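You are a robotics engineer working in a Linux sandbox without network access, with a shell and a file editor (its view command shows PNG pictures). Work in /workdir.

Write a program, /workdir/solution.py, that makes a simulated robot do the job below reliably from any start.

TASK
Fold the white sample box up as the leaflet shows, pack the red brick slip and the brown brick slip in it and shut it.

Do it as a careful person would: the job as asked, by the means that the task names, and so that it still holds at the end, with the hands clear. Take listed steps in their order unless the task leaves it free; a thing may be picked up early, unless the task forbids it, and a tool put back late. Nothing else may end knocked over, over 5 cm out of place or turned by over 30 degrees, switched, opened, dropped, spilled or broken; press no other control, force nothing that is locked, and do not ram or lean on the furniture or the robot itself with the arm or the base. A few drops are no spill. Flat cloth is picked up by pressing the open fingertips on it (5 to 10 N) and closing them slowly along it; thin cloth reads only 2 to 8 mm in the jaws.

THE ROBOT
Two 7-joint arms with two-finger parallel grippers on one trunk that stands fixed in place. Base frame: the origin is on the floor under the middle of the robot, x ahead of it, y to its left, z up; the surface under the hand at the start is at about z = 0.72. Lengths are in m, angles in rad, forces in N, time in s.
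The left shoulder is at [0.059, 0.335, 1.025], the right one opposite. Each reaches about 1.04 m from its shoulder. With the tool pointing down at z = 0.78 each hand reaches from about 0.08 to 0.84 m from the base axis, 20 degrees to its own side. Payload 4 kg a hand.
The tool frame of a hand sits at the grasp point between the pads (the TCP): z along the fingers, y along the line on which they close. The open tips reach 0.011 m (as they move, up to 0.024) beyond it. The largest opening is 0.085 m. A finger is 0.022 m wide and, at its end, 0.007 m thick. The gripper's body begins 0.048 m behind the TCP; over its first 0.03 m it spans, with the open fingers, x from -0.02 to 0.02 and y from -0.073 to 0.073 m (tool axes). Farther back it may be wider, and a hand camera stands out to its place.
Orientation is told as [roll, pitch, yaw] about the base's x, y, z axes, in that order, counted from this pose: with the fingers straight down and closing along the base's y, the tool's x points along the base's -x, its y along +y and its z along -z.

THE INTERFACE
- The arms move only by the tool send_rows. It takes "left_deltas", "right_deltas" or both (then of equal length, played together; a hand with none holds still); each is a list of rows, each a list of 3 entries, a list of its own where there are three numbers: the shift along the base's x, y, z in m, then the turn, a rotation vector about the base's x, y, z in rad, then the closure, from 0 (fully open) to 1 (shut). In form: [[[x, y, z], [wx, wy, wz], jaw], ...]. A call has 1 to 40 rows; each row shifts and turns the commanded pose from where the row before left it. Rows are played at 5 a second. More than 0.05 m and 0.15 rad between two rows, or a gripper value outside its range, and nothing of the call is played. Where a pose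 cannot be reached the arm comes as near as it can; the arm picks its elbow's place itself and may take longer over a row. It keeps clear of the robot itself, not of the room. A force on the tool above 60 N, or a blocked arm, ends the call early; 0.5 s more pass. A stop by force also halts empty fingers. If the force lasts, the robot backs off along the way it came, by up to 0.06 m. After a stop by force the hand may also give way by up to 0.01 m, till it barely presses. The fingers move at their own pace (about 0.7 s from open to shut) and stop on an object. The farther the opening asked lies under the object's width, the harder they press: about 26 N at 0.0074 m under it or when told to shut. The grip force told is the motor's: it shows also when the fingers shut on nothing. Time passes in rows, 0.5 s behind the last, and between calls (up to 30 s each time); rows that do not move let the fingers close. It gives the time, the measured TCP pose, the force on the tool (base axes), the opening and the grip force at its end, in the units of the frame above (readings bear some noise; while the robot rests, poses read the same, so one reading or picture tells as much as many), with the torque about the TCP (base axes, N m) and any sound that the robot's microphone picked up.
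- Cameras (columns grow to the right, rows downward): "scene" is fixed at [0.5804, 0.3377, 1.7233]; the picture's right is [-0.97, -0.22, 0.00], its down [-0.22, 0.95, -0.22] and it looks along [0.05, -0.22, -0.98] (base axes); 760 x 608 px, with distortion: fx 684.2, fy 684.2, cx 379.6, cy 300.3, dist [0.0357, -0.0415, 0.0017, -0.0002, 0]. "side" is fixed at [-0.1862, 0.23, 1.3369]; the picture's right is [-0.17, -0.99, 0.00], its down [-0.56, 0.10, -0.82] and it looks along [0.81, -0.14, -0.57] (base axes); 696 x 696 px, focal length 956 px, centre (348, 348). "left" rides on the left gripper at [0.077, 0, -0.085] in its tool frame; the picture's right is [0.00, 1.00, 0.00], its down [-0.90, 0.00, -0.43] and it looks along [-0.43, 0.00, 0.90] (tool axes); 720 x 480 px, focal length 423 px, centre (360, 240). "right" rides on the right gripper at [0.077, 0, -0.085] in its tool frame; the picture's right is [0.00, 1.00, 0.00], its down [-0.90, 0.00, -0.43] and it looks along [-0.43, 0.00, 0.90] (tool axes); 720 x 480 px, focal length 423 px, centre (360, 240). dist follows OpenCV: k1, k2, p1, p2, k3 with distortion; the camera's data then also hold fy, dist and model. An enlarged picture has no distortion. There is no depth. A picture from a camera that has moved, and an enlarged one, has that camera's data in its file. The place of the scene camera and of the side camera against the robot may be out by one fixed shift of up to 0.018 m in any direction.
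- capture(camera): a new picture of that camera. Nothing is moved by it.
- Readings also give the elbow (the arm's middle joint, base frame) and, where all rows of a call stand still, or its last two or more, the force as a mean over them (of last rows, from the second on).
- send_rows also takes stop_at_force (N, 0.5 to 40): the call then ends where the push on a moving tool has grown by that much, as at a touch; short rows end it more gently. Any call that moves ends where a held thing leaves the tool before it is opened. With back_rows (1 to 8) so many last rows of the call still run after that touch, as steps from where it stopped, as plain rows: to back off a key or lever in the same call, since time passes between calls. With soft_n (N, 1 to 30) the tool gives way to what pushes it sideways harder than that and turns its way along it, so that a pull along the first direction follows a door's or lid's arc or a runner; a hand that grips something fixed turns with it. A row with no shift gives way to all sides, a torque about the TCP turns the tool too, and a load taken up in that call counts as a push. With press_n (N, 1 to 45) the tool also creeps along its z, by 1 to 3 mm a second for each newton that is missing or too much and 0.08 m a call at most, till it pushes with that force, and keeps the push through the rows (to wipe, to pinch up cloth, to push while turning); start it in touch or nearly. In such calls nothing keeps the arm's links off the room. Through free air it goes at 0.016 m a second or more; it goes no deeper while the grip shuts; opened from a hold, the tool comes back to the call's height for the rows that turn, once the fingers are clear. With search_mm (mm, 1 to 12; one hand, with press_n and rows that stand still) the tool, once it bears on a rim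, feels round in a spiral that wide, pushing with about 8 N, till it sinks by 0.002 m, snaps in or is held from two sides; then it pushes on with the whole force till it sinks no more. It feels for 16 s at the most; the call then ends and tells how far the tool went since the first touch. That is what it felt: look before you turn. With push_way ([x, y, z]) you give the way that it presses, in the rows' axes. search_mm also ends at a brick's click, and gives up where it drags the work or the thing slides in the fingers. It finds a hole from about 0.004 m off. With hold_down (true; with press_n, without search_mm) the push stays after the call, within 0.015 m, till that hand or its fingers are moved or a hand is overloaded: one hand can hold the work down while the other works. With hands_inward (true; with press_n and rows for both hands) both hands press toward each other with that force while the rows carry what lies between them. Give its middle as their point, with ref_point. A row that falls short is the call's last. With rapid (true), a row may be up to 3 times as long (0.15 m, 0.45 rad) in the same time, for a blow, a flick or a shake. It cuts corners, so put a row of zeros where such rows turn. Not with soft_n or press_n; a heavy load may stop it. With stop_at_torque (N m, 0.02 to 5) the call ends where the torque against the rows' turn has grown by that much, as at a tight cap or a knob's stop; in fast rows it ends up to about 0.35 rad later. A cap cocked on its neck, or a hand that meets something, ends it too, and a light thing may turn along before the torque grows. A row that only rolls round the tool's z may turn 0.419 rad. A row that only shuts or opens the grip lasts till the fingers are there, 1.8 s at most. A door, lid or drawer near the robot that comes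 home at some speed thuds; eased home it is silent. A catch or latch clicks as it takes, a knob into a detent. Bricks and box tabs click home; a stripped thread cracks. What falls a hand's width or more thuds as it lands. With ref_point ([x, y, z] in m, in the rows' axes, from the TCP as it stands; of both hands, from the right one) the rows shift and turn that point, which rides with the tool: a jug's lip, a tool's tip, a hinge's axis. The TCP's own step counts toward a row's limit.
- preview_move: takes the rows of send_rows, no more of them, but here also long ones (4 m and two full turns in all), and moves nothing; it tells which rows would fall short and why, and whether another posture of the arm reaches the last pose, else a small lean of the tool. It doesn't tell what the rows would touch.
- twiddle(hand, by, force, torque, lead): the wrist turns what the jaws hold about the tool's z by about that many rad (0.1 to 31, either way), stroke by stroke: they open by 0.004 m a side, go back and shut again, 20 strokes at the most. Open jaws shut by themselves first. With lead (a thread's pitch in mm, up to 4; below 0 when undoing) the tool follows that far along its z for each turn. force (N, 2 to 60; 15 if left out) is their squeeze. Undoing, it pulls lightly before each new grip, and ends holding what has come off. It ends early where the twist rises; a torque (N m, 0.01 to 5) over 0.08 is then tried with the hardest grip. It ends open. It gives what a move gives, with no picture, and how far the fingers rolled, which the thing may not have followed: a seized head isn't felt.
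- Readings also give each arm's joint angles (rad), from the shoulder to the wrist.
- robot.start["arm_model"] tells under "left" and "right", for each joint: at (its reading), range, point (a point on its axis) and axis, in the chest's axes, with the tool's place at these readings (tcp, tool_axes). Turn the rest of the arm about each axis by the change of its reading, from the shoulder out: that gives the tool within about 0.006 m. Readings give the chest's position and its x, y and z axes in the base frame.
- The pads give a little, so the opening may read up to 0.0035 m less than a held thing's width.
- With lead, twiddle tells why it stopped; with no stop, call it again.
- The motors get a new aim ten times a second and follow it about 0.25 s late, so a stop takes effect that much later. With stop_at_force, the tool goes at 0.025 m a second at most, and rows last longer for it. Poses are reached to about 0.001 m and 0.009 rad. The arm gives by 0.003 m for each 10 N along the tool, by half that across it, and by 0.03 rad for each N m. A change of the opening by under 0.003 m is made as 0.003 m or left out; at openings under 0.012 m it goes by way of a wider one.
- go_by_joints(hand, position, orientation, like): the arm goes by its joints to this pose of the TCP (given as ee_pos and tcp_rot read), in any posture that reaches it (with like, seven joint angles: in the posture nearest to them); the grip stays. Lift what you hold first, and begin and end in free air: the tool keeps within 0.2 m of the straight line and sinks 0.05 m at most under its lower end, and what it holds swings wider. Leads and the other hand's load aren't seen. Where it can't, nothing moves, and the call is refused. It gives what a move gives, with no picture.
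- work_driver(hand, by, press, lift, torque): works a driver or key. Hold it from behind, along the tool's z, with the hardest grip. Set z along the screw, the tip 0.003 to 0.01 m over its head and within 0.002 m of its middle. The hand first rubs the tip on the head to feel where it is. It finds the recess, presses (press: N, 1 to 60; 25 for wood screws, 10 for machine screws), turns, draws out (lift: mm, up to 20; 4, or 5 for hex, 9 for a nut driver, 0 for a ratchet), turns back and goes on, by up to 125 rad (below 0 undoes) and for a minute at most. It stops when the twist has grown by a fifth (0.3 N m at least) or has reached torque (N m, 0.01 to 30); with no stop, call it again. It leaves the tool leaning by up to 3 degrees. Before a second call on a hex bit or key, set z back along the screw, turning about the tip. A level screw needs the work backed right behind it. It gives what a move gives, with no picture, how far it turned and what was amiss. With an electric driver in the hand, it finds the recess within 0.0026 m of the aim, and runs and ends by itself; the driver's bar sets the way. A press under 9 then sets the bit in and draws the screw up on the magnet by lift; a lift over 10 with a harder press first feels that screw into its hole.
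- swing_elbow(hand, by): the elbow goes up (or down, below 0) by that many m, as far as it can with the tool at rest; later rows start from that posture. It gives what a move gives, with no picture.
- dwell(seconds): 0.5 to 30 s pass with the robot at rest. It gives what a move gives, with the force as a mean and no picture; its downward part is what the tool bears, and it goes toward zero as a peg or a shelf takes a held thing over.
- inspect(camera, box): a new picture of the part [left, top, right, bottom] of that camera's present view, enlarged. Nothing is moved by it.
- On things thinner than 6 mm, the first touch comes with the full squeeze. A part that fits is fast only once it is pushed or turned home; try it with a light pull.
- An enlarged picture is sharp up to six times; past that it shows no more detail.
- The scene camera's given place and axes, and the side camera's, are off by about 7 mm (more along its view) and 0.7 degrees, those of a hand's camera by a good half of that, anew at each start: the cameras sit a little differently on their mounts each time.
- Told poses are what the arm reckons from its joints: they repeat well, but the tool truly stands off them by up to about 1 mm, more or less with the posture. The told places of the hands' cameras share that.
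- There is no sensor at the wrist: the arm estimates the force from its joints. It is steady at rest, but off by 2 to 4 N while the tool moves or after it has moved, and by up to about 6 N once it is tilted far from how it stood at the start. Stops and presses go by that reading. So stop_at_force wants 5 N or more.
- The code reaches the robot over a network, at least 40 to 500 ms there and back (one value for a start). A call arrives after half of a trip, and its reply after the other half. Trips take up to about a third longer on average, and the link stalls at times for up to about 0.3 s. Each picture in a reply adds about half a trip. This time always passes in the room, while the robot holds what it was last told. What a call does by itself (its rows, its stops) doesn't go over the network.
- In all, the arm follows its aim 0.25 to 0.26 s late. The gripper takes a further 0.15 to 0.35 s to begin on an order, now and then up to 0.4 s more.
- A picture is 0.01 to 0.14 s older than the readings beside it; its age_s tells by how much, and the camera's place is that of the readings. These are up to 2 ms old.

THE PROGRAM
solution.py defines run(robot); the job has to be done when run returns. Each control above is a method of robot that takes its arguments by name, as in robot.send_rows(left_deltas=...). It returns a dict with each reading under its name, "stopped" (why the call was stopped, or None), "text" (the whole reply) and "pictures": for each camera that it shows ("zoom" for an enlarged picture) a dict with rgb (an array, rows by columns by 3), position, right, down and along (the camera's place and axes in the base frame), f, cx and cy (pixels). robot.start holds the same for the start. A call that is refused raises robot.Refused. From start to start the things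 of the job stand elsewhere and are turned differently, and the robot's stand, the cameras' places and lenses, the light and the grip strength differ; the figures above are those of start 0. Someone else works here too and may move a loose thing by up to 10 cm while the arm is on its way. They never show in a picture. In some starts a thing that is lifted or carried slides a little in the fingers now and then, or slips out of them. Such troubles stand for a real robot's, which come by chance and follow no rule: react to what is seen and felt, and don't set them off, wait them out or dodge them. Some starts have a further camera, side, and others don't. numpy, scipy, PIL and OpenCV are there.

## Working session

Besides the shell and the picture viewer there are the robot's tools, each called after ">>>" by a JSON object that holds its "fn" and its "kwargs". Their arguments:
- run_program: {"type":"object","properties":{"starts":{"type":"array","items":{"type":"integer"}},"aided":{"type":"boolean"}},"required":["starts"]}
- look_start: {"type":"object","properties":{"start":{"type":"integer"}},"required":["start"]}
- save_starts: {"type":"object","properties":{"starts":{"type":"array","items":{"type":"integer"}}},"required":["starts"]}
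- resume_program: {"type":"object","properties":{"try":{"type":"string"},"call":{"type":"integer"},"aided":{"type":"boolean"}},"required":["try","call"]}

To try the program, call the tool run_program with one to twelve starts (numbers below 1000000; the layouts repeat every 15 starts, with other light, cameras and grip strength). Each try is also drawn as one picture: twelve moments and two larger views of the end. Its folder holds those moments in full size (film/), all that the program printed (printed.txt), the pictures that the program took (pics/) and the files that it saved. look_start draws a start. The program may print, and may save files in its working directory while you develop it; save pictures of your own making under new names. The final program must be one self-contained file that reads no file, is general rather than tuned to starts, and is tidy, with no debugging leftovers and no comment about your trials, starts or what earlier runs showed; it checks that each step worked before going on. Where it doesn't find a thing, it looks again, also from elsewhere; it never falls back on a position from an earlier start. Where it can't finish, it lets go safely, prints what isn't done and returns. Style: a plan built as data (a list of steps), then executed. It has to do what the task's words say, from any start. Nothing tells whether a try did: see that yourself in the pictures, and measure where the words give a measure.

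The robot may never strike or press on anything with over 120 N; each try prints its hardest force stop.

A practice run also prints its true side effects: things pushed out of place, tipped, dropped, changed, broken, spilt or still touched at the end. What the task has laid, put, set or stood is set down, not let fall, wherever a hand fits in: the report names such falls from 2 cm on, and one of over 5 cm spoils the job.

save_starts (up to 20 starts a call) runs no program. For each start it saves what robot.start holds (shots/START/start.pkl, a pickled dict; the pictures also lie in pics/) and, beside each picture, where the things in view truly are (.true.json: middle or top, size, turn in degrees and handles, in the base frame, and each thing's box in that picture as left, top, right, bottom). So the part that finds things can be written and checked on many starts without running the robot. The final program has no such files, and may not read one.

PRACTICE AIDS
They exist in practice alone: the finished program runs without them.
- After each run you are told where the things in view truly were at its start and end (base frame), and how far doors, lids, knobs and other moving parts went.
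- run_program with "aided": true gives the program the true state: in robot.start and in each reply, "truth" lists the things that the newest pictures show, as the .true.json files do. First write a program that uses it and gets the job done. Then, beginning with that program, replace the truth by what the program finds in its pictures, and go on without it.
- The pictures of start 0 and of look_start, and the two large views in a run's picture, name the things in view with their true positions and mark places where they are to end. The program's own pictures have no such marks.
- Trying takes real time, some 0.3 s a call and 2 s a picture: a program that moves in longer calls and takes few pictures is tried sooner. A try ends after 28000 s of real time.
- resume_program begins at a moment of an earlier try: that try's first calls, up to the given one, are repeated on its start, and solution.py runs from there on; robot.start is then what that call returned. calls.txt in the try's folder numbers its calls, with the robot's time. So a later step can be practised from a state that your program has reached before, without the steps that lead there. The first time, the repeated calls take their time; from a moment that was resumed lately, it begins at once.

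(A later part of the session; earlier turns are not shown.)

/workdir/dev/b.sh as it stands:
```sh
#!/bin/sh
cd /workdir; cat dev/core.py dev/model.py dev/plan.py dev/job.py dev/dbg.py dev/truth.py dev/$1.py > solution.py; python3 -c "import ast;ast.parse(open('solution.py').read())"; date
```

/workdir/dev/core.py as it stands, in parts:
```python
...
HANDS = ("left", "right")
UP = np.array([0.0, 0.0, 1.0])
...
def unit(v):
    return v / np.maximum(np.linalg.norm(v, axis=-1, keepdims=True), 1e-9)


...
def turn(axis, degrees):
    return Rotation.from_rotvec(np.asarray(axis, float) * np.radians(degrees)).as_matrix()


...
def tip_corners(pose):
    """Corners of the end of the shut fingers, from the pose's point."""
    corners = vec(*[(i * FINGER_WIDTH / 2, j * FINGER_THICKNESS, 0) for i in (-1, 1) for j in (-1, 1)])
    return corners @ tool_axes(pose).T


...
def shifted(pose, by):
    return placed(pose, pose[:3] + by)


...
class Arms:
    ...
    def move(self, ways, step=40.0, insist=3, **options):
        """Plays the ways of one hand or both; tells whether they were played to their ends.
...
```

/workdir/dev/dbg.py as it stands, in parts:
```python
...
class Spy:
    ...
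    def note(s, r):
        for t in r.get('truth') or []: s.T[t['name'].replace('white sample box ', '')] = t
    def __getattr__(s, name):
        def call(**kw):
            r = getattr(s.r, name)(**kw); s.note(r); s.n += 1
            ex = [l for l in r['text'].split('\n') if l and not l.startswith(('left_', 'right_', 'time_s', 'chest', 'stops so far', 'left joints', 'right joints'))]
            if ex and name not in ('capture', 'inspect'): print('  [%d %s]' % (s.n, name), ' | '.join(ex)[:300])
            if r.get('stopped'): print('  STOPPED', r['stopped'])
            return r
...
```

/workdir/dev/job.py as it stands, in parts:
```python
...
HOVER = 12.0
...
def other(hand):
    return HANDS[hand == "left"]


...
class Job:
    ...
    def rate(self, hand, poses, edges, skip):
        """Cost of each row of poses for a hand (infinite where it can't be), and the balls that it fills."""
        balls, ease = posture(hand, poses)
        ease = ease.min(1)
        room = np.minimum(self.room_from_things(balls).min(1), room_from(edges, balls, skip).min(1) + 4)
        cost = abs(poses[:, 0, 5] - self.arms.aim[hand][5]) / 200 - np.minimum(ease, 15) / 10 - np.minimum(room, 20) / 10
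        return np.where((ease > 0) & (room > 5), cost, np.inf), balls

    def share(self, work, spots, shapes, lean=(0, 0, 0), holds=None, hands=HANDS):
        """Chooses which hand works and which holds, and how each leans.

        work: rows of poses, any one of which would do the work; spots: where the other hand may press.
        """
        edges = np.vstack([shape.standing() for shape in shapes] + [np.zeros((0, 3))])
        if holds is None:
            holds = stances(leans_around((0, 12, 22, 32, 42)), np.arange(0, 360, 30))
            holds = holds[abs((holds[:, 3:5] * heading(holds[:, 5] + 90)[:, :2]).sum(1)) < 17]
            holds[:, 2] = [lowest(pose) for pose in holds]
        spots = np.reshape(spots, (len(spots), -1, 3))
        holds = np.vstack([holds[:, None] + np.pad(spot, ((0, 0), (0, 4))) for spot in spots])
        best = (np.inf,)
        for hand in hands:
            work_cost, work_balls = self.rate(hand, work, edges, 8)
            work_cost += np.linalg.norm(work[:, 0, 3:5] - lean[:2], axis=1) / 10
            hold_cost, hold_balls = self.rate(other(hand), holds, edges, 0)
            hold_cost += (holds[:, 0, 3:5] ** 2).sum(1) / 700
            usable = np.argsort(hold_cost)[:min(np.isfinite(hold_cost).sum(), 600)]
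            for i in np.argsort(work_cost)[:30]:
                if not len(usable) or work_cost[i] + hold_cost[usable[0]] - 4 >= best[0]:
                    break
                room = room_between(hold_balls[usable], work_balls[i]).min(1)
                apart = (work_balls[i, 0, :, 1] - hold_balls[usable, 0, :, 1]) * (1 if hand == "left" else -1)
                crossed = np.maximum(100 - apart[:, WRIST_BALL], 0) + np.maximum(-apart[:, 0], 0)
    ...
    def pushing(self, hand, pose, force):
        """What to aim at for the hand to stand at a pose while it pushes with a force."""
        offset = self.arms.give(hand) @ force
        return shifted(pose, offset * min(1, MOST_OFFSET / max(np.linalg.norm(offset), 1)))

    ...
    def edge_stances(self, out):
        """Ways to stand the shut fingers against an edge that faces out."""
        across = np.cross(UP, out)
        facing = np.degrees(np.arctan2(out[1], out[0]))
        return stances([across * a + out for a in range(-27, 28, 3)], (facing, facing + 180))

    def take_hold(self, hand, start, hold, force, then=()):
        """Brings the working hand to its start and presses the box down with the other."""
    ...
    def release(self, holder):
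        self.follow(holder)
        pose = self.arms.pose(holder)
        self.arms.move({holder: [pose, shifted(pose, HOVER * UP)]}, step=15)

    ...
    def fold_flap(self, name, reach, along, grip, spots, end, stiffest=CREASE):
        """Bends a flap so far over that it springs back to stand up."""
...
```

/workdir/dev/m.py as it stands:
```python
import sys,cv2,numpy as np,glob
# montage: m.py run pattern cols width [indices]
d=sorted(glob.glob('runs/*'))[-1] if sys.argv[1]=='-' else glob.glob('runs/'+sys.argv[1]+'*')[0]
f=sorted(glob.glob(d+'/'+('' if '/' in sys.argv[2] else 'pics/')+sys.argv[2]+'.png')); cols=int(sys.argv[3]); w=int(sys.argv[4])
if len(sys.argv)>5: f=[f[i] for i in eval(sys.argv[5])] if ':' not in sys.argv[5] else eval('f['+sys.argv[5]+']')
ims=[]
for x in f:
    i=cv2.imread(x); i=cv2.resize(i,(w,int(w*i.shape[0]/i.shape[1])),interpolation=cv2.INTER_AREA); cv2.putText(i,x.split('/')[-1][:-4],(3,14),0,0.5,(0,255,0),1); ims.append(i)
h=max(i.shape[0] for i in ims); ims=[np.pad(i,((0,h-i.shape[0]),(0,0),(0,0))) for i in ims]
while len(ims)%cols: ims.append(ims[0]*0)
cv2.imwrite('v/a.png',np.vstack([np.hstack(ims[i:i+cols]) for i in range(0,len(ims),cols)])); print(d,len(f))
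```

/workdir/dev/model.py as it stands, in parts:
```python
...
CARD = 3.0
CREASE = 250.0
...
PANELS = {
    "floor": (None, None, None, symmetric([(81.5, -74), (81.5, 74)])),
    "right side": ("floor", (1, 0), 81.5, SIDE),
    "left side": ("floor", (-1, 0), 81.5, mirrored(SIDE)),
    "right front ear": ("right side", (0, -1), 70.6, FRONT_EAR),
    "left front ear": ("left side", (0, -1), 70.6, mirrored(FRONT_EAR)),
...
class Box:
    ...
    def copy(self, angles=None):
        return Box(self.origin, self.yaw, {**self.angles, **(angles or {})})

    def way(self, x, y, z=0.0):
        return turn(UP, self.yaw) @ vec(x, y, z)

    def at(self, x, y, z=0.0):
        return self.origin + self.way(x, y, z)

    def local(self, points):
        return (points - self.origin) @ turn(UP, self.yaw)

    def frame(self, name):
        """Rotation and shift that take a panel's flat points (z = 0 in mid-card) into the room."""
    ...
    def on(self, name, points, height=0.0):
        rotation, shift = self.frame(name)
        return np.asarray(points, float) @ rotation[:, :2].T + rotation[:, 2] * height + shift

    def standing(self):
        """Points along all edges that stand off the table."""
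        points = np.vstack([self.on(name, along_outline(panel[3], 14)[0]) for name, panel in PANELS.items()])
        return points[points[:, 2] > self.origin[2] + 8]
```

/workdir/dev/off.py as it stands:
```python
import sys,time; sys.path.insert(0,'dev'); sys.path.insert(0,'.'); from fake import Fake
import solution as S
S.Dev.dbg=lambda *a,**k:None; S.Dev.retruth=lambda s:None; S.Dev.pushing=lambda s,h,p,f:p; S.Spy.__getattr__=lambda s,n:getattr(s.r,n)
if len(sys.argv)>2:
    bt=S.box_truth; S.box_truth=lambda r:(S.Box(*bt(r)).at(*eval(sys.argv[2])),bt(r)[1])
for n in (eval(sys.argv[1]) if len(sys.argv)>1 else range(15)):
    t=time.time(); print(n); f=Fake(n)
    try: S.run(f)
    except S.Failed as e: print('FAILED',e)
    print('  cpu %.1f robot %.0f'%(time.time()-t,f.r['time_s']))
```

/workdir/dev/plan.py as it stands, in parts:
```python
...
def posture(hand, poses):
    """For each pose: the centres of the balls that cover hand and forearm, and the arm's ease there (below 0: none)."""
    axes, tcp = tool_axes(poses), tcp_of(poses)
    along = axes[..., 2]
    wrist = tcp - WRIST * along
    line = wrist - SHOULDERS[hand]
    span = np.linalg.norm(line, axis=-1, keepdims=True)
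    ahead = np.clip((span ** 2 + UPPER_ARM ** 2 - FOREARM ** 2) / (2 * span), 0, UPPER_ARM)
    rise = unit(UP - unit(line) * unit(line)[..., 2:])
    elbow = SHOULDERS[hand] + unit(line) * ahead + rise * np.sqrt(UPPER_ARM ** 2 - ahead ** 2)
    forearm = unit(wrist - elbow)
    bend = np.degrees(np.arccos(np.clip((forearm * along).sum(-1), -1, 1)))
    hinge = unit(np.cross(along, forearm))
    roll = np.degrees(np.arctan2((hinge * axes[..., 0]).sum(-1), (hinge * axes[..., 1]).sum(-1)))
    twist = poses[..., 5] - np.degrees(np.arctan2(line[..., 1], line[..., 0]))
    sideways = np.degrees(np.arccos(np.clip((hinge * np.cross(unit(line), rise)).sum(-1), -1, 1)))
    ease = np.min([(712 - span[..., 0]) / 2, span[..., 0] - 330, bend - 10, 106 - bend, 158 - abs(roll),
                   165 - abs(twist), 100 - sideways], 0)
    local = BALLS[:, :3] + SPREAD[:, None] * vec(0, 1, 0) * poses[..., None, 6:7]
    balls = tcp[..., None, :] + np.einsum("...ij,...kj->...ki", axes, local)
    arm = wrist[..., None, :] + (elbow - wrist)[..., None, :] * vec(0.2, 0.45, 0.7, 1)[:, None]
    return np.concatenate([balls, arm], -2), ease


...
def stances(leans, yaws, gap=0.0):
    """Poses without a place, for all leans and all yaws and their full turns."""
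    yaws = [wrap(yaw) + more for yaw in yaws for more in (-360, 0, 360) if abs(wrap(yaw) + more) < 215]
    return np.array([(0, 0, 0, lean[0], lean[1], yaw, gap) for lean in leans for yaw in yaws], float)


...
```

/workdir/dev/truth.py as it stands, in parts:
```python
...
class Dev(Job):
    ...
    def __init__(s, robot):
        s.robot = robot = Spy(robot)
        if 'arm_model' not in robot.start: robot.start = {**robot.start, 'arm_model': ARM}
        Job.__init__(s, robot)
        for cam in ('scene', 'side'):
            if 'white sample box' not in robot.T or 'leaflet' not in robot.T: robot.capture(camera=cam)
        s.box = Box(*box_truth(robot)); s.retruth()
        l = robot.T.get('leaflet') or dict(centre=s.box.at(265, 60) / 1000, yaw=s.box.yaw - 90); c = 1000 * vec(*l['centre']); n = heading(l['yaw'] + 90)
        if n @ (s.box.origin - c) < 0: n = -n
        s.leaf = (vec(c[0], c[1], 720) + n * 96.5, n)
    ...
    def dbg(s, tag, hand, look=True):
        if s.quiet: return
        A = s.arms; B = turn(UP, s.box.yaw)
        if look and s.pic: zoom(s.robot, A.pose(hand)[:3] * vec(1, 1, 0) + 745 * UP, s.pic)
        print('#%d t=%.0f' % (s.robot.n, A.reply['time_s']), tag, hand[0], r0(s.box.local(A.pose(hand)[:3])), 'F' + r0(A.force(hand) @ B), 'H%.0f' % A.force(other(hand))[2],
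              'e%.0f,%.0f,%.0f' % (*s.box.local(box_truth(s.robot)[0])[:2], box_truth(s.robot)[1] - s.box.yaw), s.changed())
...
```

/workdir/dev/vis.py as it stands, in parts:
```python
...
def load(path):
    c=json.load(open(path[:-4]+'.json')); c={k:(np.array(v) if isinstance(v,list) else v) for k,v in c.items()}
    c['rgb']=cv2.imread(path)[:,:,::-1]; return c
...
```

View /workdir/start0/pics/000_scene.png

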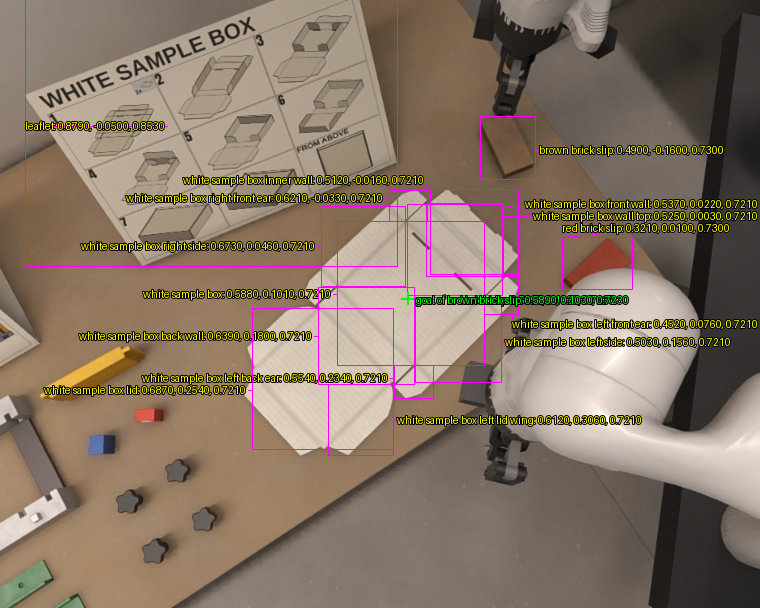

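```bash
cd /workdir; ls v; ls runs/00[1-4]*/pics | head -40; python3 - <<'E'
import pickle
s=pickle.load(open('shots/0/start.pkl','rb'))
print(s.keys()); print(s['text'])
print(s['arm_model'])
for k,p in s['pictures'].items(): print(k,{a:(b if a!='rgb' else b.shape) for a,b in p.items()})
E
```

```text
a.png
b.png
sheet_scene.png
sheet_side.png
runs/002_start0/pics:
000_left.json
000_left.png
000_right.json
000_right.png
000_scene.json
000_scene.png
000_side.json
000_side.png
001_zoom.json
001_zoom.png
002_zoom.json
002_zoom.png
003_zoom.json
003_zoom.png
004_zoom.json
004_zoom.png
005_zoom.json
005_zoom.png
006_zoom.json
006_zoom.png
007_zoom.json
007_zoom.png

runs/003_start0/pics:
000_left.json
000_left.png
000_right.json
000_right.png
000_scene.json
000_scene.png
000_side.json
000_side.png
004_left.json
004_left.png
006_left.json
006_left.png
008_left.json
008_left.png
011_side.json
dict_keys(['stopped', 'text', 'time_s', 'left_ee_pos', 'left_tcp_rot', 'left_contact_force', 'left_ft_torque', 'left_width', 'left_grip_force', 'left_joint angles', 'left_elbow', 'right_ee_pos', 'right_tcp_rot', 'right_contact_force', 'right_ft_torque', 'right_width', 'right_grip_force', 'right_joint angles', 'right_elbow', 'chest position', 'chest axes', 'pictures', 'arm_model'])
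time_s: 0.0
left_ee_pos: [0.473, 0.2686, 1.0527]
left_tcp_rot: [-0.002, 0.0, 0.0]
left_contact_force: [0.0, 0.0, 0.0]
left_ft_torque: [0.0, 0.0, 0.0]
left_width: 0.0851
left_grip_force: 0.1
left_joint angles: [-0.239, 0.311, -0.525, 1.51, 0.155, 1.361, 2.845]
left_elbow: [0.1811, 0.366, 1.4261]
right_ee_pos: [0.5272, -0.1348, 0.9658]
right_tcp_rot: [0.0, -0.002, -0.002]
right_contact_force: [0.0, 0.0, 0.0]
right_ft_torque: [0.0, 0.0, 0.0]
right_width: 0.0851
right_grip_force: 0.0
right_joint angles: [0.051, 0.604, -0.592, 1.393, 0.342, 1.246, 2.471]
right_elbow: [0.2961, -0.3252, 1.3729]
chest position: [-0.0, -0.0, 1.0248]
chest axes: [[1.0, 0.0, 0.0], [0.0, 1.0, 0.0], [0.0, 0.0, 1.0]]
{'left': {'at': [-0.23876, 0.31154, -0.525, 1.51006, 0.15603, 1.36205, 2.84419], 'range': [[-3.05433, 3.05433], [-2.19911, 2.19911], [-3.05433, 3.05433], [0.03491, 2.53073], [-3.05433, 3.05433], [-2.04204, 2.04204], [-3.05433, 3.05433]], 'point': [[0.06, 0.33, -0.1284], [0.0587, 0.3352, 0.0], [0.1199, 0.3567, 0.2003], [0.1809, 0.3658, 0.4015], [0.3742, 0.2999, 0.3593], [0.4732, 0.2693, 0.3374], [0.4731, 0.2688, 0.1699]], 'axis': [[0.0, 0.0, -1.0], [-0.2364, 0.9716, 0.0], [0.2978, 0.0725, 0.9519], [0.2589, 0.9536, -0.1536], [0.9352, -0.2873, -0.207], [0.2933, 0.956, -0.0016], [-0.0002, -0.0017, -1.0]], 'slides': [False, False, False, False, False, False, False], 'tcp': [0.4731, 0.2686, 0.0279], 'tool_axes': [[-1.0, 0.0003, 0.0002], [0.0003, 1.0, -0.0017], [-0.0002, -0.0017, -1.0]]}, 'right': {'at': [0.05061, 0.60371, -0.59132, 1.39225, 0.34156, 1.24651, 2.47139], 'range': [[-3.05433, 3.05433], [-2.19911, 2.19911], [-3.05433, 3.05433], [0.03491, 2.53073], [-3.05433, 3.05433], [-2.04204, 2.04204], [-3.05433, 3.05433]], 'point': [[0.06, -0.33, -0.1284], [0.0603, -0.3354, 0.0], [0.1799, -0.3357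, 0.1732], [0.296, -0.3245, 0.3484], [0.448, -0.197, 0.2842], [0.5268, -0.1347, 0.2506], [0.5269, -0.1347, 0.0831]], 'axis': [[0.0, 0.0, 1.0], [-0.0506, 0.9987, 0.0], [-0.567, -0.0287, -0.8233], [-0.5003, 0.806, 0.3164], [-0.7447, -0.5869, 0.3176], [-0.6193, 0.7851, -0.0012], [-0.0015, 0.0003, 1.0]], 'slides': [False, False, False, False, False, False, False], 'tcp': [0.5271, -0.1347, -0.0589], 'tool_axes': [[-1.0, 0.0023, -0.0015], [0.0023, 1.0, -0.0003], [0.0015, -0.0003, -1.0]]}}
scene {'position': array([0.5804, 0.3377, 1.7233]), 'right': array([-0.9746, -0.224 ,  0.    ]), 'down': array([-0.2184,  0.9504, -0.2212]), 'along': array([ 0.0496, -0.2156, -0.9752]), 'f': 684.2, 'cx': 379.6, 'cy': 300.3, 'fy': 684.2, 'dist': array([ 0.0357, -0.0415,  0.0017, -0.0002,  0.    ]), 'model': 'radial', 'age_s': 0.067, 'rgb': (608, 760, 3)}
right {'position': array([ 0.4511, -0.1353,  1.0504]), 'right': array([3.2e-03, 1.0e+00, 7.0e-04]), 'down': array([ 0.902 , -0.0032,  0.4316]), 'along': array([ 4.316e-01, -8.000e-04, -9.020e-01]), 'f': 423.2, 'cx': 360.0, 'cy': 240.0, 'age_s': 0.036, 'rgb': (480, 720, 3)}
left {'position': array([0.3966, 0.2684, 1.1376]), 'right': array([ 0.0011,  1.    , -0.0011]), 'down': array([ 9.028e-01, -6.000e-04,  4.301e-01]), 'along': array([ 0.4301, -0.0014, -0.9028]), 'f': 423.2, 'cx': 360.0, 'cy': 240.0, 'age_s': 0.036, 'rgb': (480, 720, 3)}
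side {'position': array([-0.1862,  0.23  ,  1.3369]), 'right': array([-0.1704, -0.9854,  0.    ]), 'down': array([-0.563 ,  0.0973, -0.8207]), 'along': array([ 0.8087, -0.1398, -0.5714]), 'f': 956.1, 'cx': 348.0, 'cy': 348.0, 'age_s': 0.066, 'rgb': (696, 696, 3)}
```

```bash
cd /workdir; python3 dev/m.py 002 '*zoom' 3 600
```

```text
runs/002_start0 7
```

View /workdir/v/a.png

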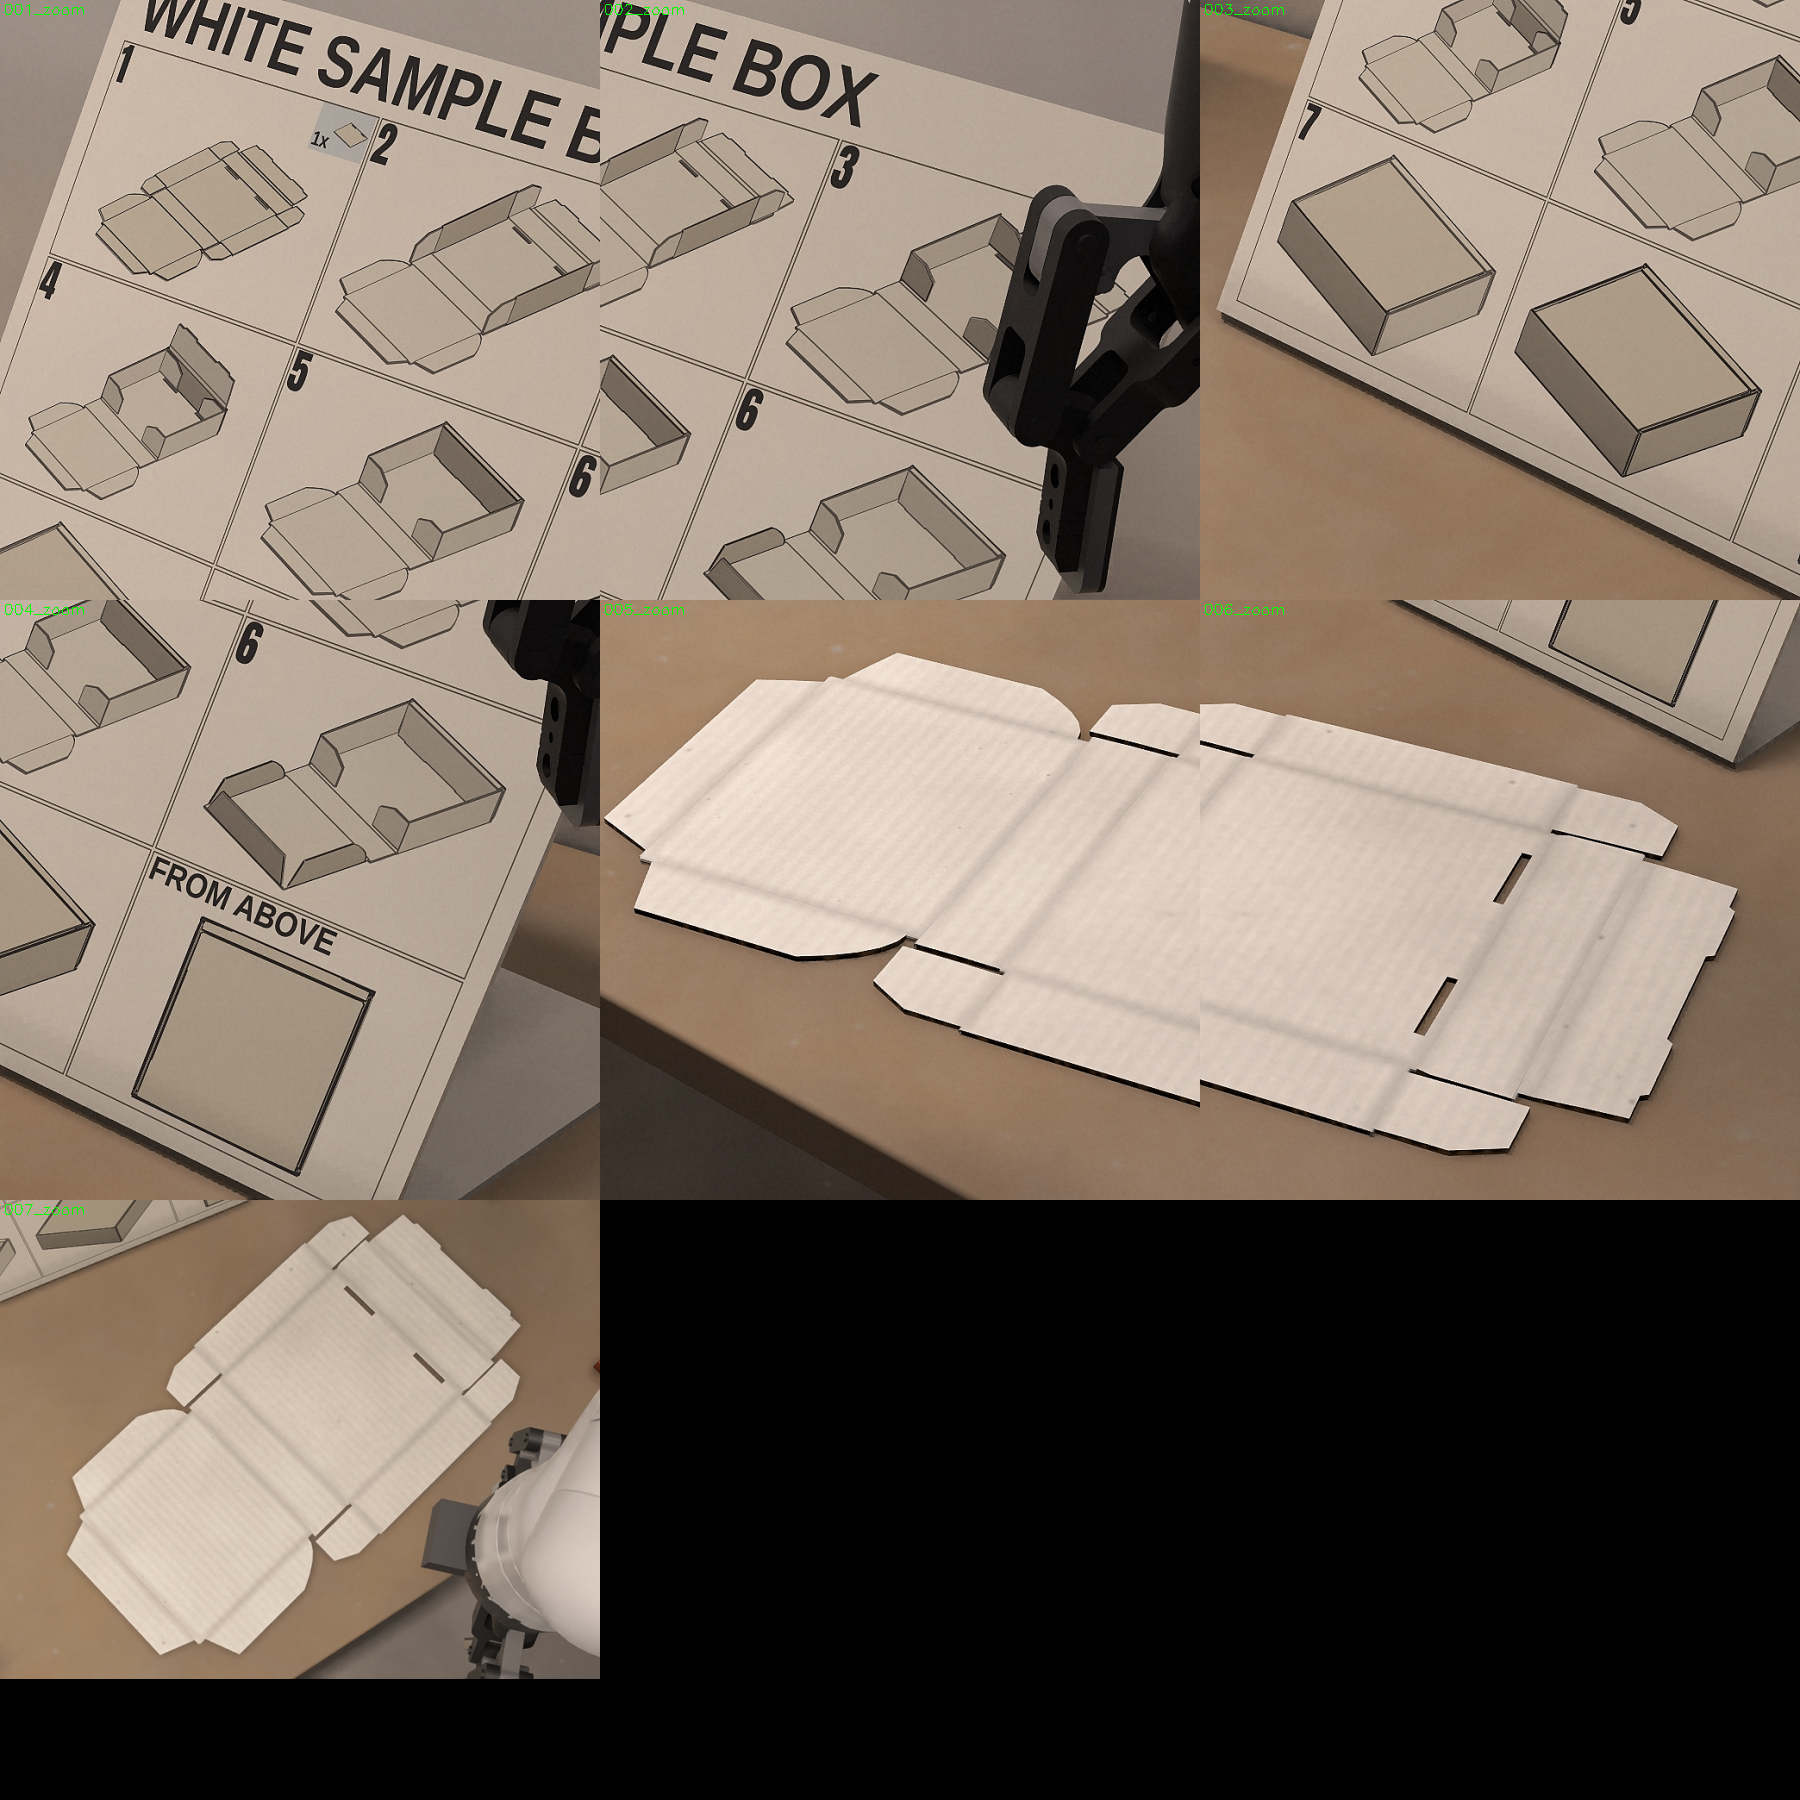

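```bash
cd /workdir; python3 - <<'E'
import re
p=open('dev/plan.py').read()
p=p.replace("""    hinge = unit(np.cross(along, forearm))
""","""    knuckle = np.cross(unit(line), rise)
    hinge = unit(np.cross(along, forearm) + 0.25 * knuckle * np.sign((np.cross(along, forearm) * knuckle).sum(-1, keepdims=True)))
    hinge *= np.sign((hinge * knuckle).sum(-1, keepdims=True))
""")
p=p.replace("""    sideways = np.degrees(np.arccos(np.clip((hinge * np.cross(unit(line), rise)).sum(-1), -1, 1)))
""","")
p=p.replace("span[..., 0] - 330, bend - 10, 106 - bend, 158 - abs(roll),\n                   165 - abs(twist), 100 - sideways], 0)","span[..., 0] - 330, 106 - bend, 158 - abs(roll), 165 - abs(twist)], 0)")
open('dev/plan.py','w').write(p)
d=open('dev/dbg.py').read()
d=d.replace("s.note(r); s.n += 1\n","s.note(r); s.n += 1\n            if name == 'send_rows': open('joints.txt', 'a').write(' '.join('%.4f' % v for h in HANDS for k in ('_ee_pos', '_tcp_rot', '_joint angles', '_elbow') for v in r[h + k]) + '\\n')\n")
open('dev/dbg.py','w').write(d)
t=open('dev/truth.py').read()
t=t.replace("dict(centre=s.box.at(265, 60) / 1000, yaw=s.box.yaw - 90)","dict(centre=(0.879, -0.05, 0.853), yaw=-144)")
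open('dev/truth.py','w').write(t)
E
sed -n 15,36p dev/plan.py; dev/b.sh e8; python3 dev/off.py "[0]" "(20,-140)"
```

```text
RADII = np.r_[BALLS[:, 3], [50] * 4]


def posture(hand, poses):
    """For each pose: the centres of the balls that cover hand and forearm, and the arm's ease there (below 0: none)."""
    axes, tcp = tool_axes(poses), tcp_of(poses)
    along = axes[..., 2]
    wrist = tcp - WRIST * along
    line = wrist - SHOULDERS[hand]
    span = np.linalg.norm(line, axis=-1, keepdims=True)
    ahead = np.clip((span ** 2 + UPPER_ARM ** 2 - FOREARM ** 2) / (2 * span), 0, UPPER_ARM)
    rise = unit(UP - unit(line) * unit(line)[..., 2:])
    elbow = SHOULDERS[hand] + unit(line) * ahead + rise * np.sqrt(UPPER_ARM ** 2 - ahead ** 2)
    forearm = unit(wrist - elbow)
    bend = np.degrees(np.arccos(np.clip((forearm * along).sum(-1), -1, 1)))
    knuckle = np.cross(unit(line), rise)
    hinge = unit(np.cross(along, forearm) + 0.25 * knuckle * np.sign((np.cross(along, forearm) * knuckle).sum(-1, keepdims=True)))
    hinge *= np.sign((hinge * knuckle).sum(-1, keepdims=True))
    roll = np.degrees(np.arctan2((hinge * axes[..., 0]).sum(-1), (hinge * axes[..., 1]).sum(-1)))
    twist = poses[..., 5] - np.degrees(np.arctan2(line[..., 1], line[..., 0]))
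    ease = np.min([(712 - span[..., 0]) / 2, span[..., 0] - 330, 106 - bend, 158 - abs(roll), 165 - abs(twist)], 0)
    local = BALLS[:, :3] + SPREAD[:, None] * vec(0, 1, 0) * poses[..., None, 6:7]
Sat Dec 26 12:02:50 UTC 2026
0
  share right [126.0, 190.0, 2.0] [-10.6, -18.2, -33.0, 0.0] hold [-25.0, 190.0, 5.4] [-6.0, 10.4, -120.0, 0.0] room 16.0
  share left [-126.0, 190.0, 2.0] [9.0, 15.6, -33.0, 0.0] hold [20.0, 170.0, 9.9] [-0.0, -32.0, -60.0, 0.0] room 35.8
  share left [0.0, 300.0, 2.0] [-2.0, 2.5, 57.0, 0.0] hold [-0.0, 135.0, 7.9] [-0.0, -22.0, -60.0, 0.0] room 34.2
  cpu 1.4 robot 59
```

>>> {"fn": "resume_program", "kwargs": {"try": "044_start0", "call": 114, "aided": true}}

```text
start 0: the program ran to its end; ended at 288 s after 36 calls; force stops 0; side effects: none; picture: runs/047_start0/film.png
truly, at the start (base frame, m): white sample box middle [0.588, 0.101, 0.721], turned -33.0 degrees; red brick slip middle [0.321, 0.01, 0.73], turned -124.0 degrees; white sample box inside top [0.589, 0.103, 0.723], turned -33.0 degrees; brown brick slip middle [0.49, -0.16, 0.73], turned 125.0 degrees; white sample box inner wall middle [0.512, -0.016, 0.721], turned to 0.0 degrees (shut 90.0, open 0.0); white sample box wall top middle [0.525, 0.003, 0.721], turned to 0.0 degrees (shut 90.0, open 0.0); white sample box right front ear middle [0.621, -0.033, 0.721], turned to 0.0 degrees (shut 90.0, open 0.0); white sample box front wall middle [0.537, 0.022, 0.721], turned to -0.0 degrees (shut 90.0, open 0.0); white sample box left front ear middle [0.452, 0.076, 0.721], turned to 0.0 degrees (shut 90.0, open 0.0); white sample box right side middle [0.673, 0.046, 0.721], turned to 0.0 degrees (shut 90.0, open 0.0); white sample box left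 back ear middle [0.554, 0.234, 0.721], turned to 0.0 degrees (shut 90.0, open 0.0); white sample box left side middle [0.503, 0.156, 0.721], turned to 0.0 degrees (shut 90.0, open 0.0); white sample box left lid wing middle [0.612, 0.306, 0.721], turned to 0.0 degrees (shut 90.0, open 0.0); white sample box back wall middle [0.639, 0.18, 0.721], turned to -0.0 degrees (shut 90.0, open 0.0); leaflet middle [0.879, -0.05, 0.853], turned -144.0 degrees; white sample box lid middle [0.687, 0.254, 0.721], turned to 0.0 degrees (shut 90.0, open 0.0)
truly, at the end (base frame, m): white sample box middle [0.511, -0.028, 0.721], turned -35.0 degrees; red brick slip middle [0.481, -0.004, 0.733], turned -125.0 degrees; white sample box inside top [0.512, -0.027, 0.723], turned -35.0 degrees; brown brick slip middle [0.539, -0.041, 0.733], turned 56.0 degrees; white sample box back wall middle [0.564, 0.049, 0.721], turned to 0.0 degrees (shut 90.0, open 0.0); white sample box lid flap middle [0.653, 0.178, 0.737], turned to 92.5 degrees (shut 90.0, open 0.0); white sample box lid middle [0.615, 0.122, 0.722], turned to 0.0 degrees (shut 90.0, open 0.0); white sample box right back ear middle [0.602, -0.002, 0.741], turned to 84.4 degrees (shut 90.0, open 0.0); white sample box left back ear middle [0.502, 0.065, 0.742], turned to 87.6 degrees (shut 90.0, open 0.0); white sample box right lid wing middle [0.679, 0.08, 0.736], turned to 93.2 degrees (shut 90.0, open 0.0); white sample box left lid wing middle [0.553, 0.167, 0.736], turned to 91.0 degrees (shut 90.0, open 0.0); white sample box right side middle [0.579, -0.075, 0.741], turned to 88.4 degrees (shut 90.0, open 0.0); white sample box left side middle [0.443, 0.018, 0.741], turned to 88.2 degrees (shut 90.0, open 0.0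); white sample box inner wall middle [0.473, -0.084, 0.743], turned to 102.3 degrees (shut 90.0, open 0.0); white sample box wall top middle [0.471, -0.087, 0.761], turned to 76.4 degrees (shut 90.0, open 0.0); white sample box front wall middle [0.469, -0.089, 0.741], turned to 89.4 degrees (shut 90.0, open 0.0)
truly, parts that move: white sample box inner wall turns from 90 (shut) to 0 (open) degrees: 0 at the start, 0 to 102.3 on the way, 102.3 at the end; white sample box wall top turns from 90 (shut) to 0 (open) degrees: 0 at the start, 0 to 76.5 on the way, 76.4 at the end; white sample box right front ear turns from 90 (shut) to 0 (open) degrees: 0 at the start, 0 to 89.5 on the way, 89.5 at the end; white sample box front wall turns from 90 (shut) to 0 (open) degrees: -0 at the start, -0 to 89.4 on the way, 89.4 at the end; white sample box left front ear turns from 90 (shut) to 0 (open) degrees: 0 at the start, 0 to 89.5 on the way, 89.5 at the end; white sample box right side turns from 90 (shut) to 0 (open) degrees: 0 at the start, 0 to 88.5 on the way, 88.4 at the end; white sample box left back ear turns from 90 (shut) to 0 (open) degrees: 0 at the start, 0 to 87.6 on the way, 87.6 at the end; white sample box left side turns from 90 (shut) to 0 (open) degrees: 0 at the start, 0 to 88.3 on the way, 88.2 at the end
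  share right [126.0, 190.0, 2.0] [-9.2, -15.5, -34.0, 0.0] hold [-25.0, 190.0, 5.4] [-6.0, 10.4, -120.0, 0.0] room 17.0
#7 t=229 edge [78.1, 190.0] r [119,189,3] F[26,-2,4] H36 e0,-1,0 fw=89 iw=102 lbe=88 lfe=90 ls=88 rbe=84 rfe=90 rs=88 wt=76
#9 t=231 lift r [114,189,16] F[27,0,5] H38 e-2,-1,0 rlw=26
#11 t=238 over r [64,189,7] F[0,0,15] H37 e-0,-1,0 rlw=172
#14 t=243 done r [108,190,43] F[-1,1,0] H-1 e-1,-1,0 rlw=93
  share left [-126.0, 190.0, 2.0] [9.2, 15.5, -34.0, 0.0] hold [20.0, 170.0, 9.9] [-0.0, -32.0, -60.0, 0.0] room 35.3
#18 t=253 edge [-78.4, 190.0] l [-119,192,1] F[-21,2,2] H30 e-3,-0,0 
#20 t=255 lift l [-99,191,19] F[-1,0,0] H29 e-2,0,-1 llw=8
#22 t=261 over l [-66,189,6] F[0,1,12] H29 e-4,1,-1 llw=172
#25 t=266 done l [-107,190,43] F[-1,0,0] H0 e-4,1,-1 llw=91
  share left [0.0, 300.0, 2.0] [-1.9, 2.5, 56.0, 0.0] hold [-0.0, 135.0, 7.9] [-0.0, -22.0, -60.0, 0.0] room 33.6
#29 t=274 edge [0.0, 254.1] l [-1,295,1] F[-3,30,3] H40 e-3,1,-1 
#31 t=276 lift l [-1,289,18] F[-4,26,10] H40 e-3,1,-1 lf=35
#33 t=283 over l [-1,240,5] F[-4,-1,16] H39 e-3,2,-1 lf=172
#36 t=288 done l [0,283,41] F[-1,0,-0] H0 e-3,2,-1 lf=92
```

```bash
cd /workdir; python3 dev/m.py - '*zoom' 4 420 "[1,2,3,5,6,9,10,11]"; ls runs/047_start0; tail -3 runs/047_start0/calls.txt
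```

```text
runs/047_start0 8
calls.txt
film
film.png
joints.txt
pics
printed.txt
solution.py
148 286.2 s send_rows
149 287.6 s send_rows
150 287.6 s inspect
```

View /workdir/v/a.png

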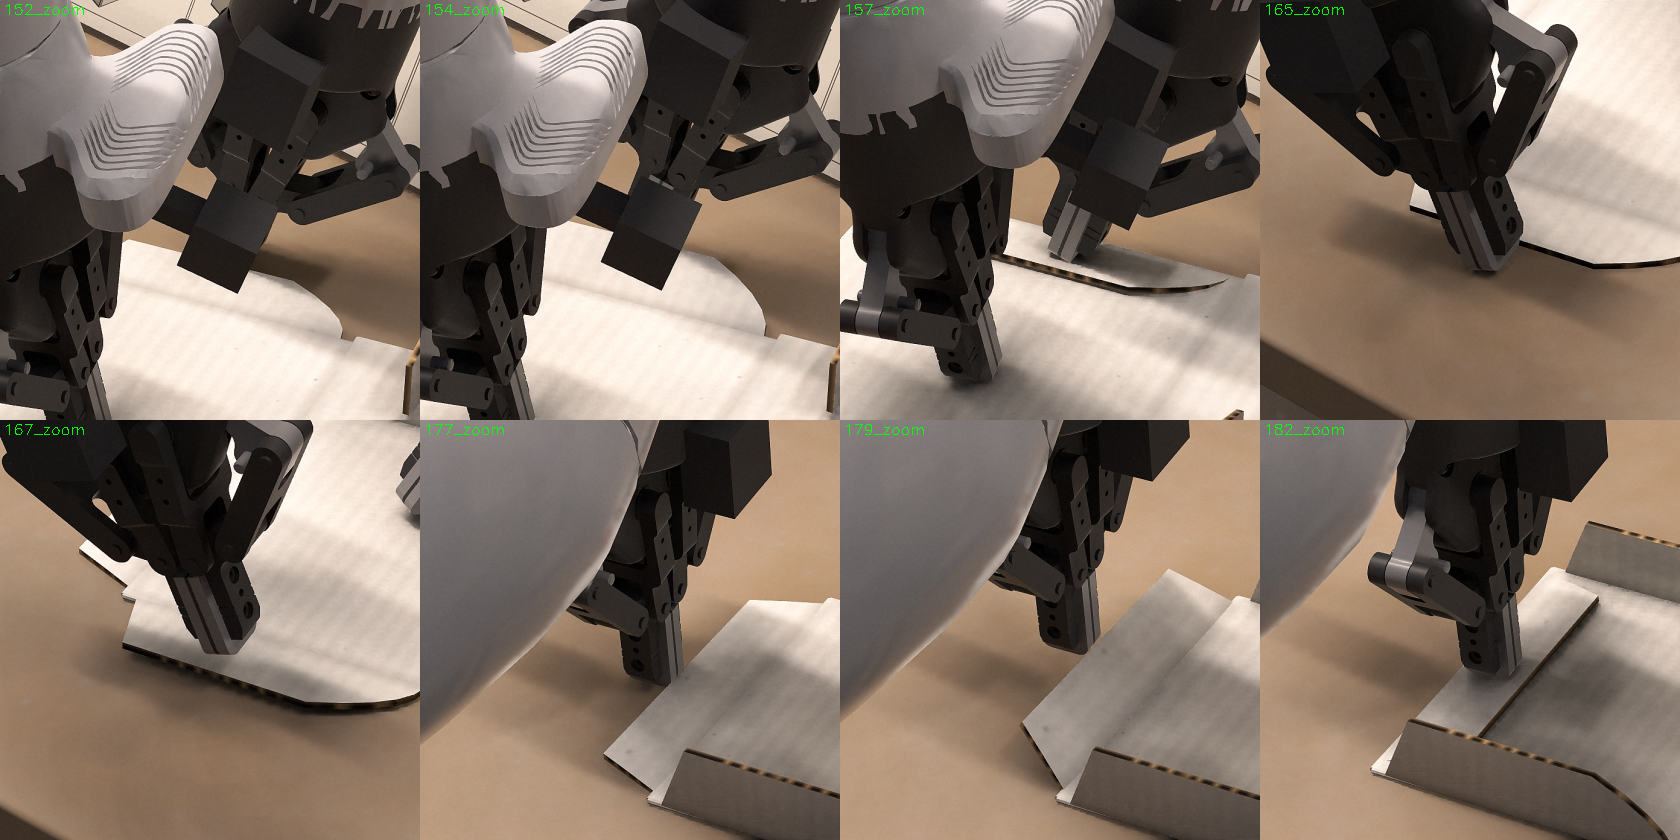

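```bash
cd /workdir
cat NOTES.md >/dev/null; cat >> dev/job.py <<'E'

    def shut_lid(self):
        box, arms = self.box, self.arms
        out = box.way(0, 1)
        # back wall, lid, how far from the lid's end the fingers end, the push along the lid
        lift = [(0, 0, 0, 8), (3, 0, 0, 8), (7, 0, 0, 8), (12, 0, 0, 8), (18, 0, 0, 7), (25, 0, 0, 6), (32, 0, 3, 4),
                (42, 0, 12, 2), (54, 0, 20, 0), (66, 0, 24, 0), (78, 0, 26, 0), (90, 0, 28, 0)]
        lower = [(90, 15, 32, 0), (90, 30, 38, 0), (90, 45, 46, 0), (90, 60, 56, 0), (90, 70, 62, 0), (90, 76, 66, 0),
                 (90, 82, 66, 0), (90, 90, 66, 0)]

        def poses(stances, back, lid, short, squeeze):
            shape = box.copy({"back wall": back, "lid": lid})
            rotation, _ = shape.frame("lid")
            poses = stances.copy()
            if lid:
                point = shape.on("lid", (0, 251.2 - short), -CARD / 2)
                leads = np.array([max(tip_corners(s), key=lambda c: c @ (rotation[:, 2] - out / 9)) for s in stances])
            else:
                point = shape.on("lid", (0, 252.7), -CARD / 2) - short * UP
                leads = np.array([min(tip_corners(s), key=lambda c: c @ (out + UP / 4)) for s in stances])
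            poses[:, :3] += point - leads + np.outer(leads @ box.way(1, 0), box.way(1, 0))
            return poses, rotation[:, 2] * CREASE / (150 - short) * min(back / 18, 1) - squeeze * rotation[:, 1]

        options = np.vstack([self.edge_stances(out) + np.r_[box.way(x, 0), 0, 0, 0, 0] for x in (-20, 0, 20)])
        work = np.stack([poses(options, *stage)[0] for stage in (lift[0], lift[-1], lower[2], lower[-2])], 1)
        holds = stances([box.way(x, -y) for x in range(-24, 25, 8) for y in (0, 10, 20, 30)], (box.yaw + 90, box.yaw - 90))
        for pose in holds:
            corners = (tip_corners(pose) @ turn(UP, box.yaw))
            rear = corners[np.argmax(corners @ (0, 1, -0.3))]
            slope = np.tan(np.radians(-pose[3:5] @ out[:2]))
            pose[:3] = box.way(0, self.GUIDE - rear[1], 43.6 + (self.GUIDE + 75.5) * slope - rear[2])
        shapes = [box.copy({"back wall": 90, "lid": angle}) for angle in (20, 35, 50, 60)]
        hand, way, (hold,) = self.share(work, [box.at(x, 0) for x in (-45, 45)], [], holds=holds, shapes_for_holder=shapes)
        holder, stance = other(hand), way[0].copy()
        stance[:3] = box.way(box.local(stance[:3])[0], 0)

        def stroke(stage):
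            (pose,), force = poses(stance[None], *stage)
            return self.pushing(hand, pose, force)

        land = shifted(way[0], 7 * out)
        self.take_hold(hand, shifted(land, HOVER * UP), hold, 2 * out - 26 * UP, [shifted(land, 4 * UP), land, shifted(land, -2 * UP)])
        self.dbg("held", holder)
        if self.slow:
            for stage in lift + lower:
                arms.move({hand: [stroke(stage)]}, step=9)
                self.dbg("%d %d" % stage[:2], hand)
                if stage[1] == 82:
                    self.release(holder)
                    arms.move({holder: [shifted(arms.aim[holder], 30 * UP - 40 * out)]})
                    self.dbg("released", hand)
        for force in (10, 20, 30):
            arms.move({hand: [self.pushing(hand, poses(stance[None], *lower[-1])[0][0], -force * UP)] * 3}, step=5)
            self.dbg("press", hand)
        arms.move({hand: [shifted(arms.pose(hand), 70 * UP)]}, step=8)
        self.dbg("done", hand)
E
python3 - <<'E'
p=open('/workdir/dev/job.py').read()
p=p.replace("holds=None, hands=HANDS):","holds=None, hands=HANDS, shapes_for_holder=()):")
p=p.replace("hold_cost, hold_balls = self.rate(other(hand), holds, edges, 0)","hold_cost, hold_balls = self.rate(other(hand), holds, np.vstack([edges] + [s.standing()[s.standing()[:, 2] > 790] for s in shapes_for_holder]), 0)")
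open('/workdir/dev/job.py','w').write(p)
E
cat > dev/e9.py <<'E'
def run(robot):
    J = Dev(robot); J.pic = 130; J.slow = True; J.GUIDE = -68
    J.box.angles.update({k: 90 for k in PANELS if k not in ('floor', 'back wall', 'lid')})
    J.shut_lid()
E
dev/b.sh e9; python3 dev/off.py "[0]" "(20,-140)"
```

```text
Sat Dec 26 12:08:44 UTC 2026
0
  share left [-20.0, 263.7, 0.2] [-2.0, 2.5, -123.0, 0.0] hold [45.0, -77.8, 43.4] [-9.6, -29.5, 57.0, 0.0] room 35.9
  cpu 0.2 robot 43
```

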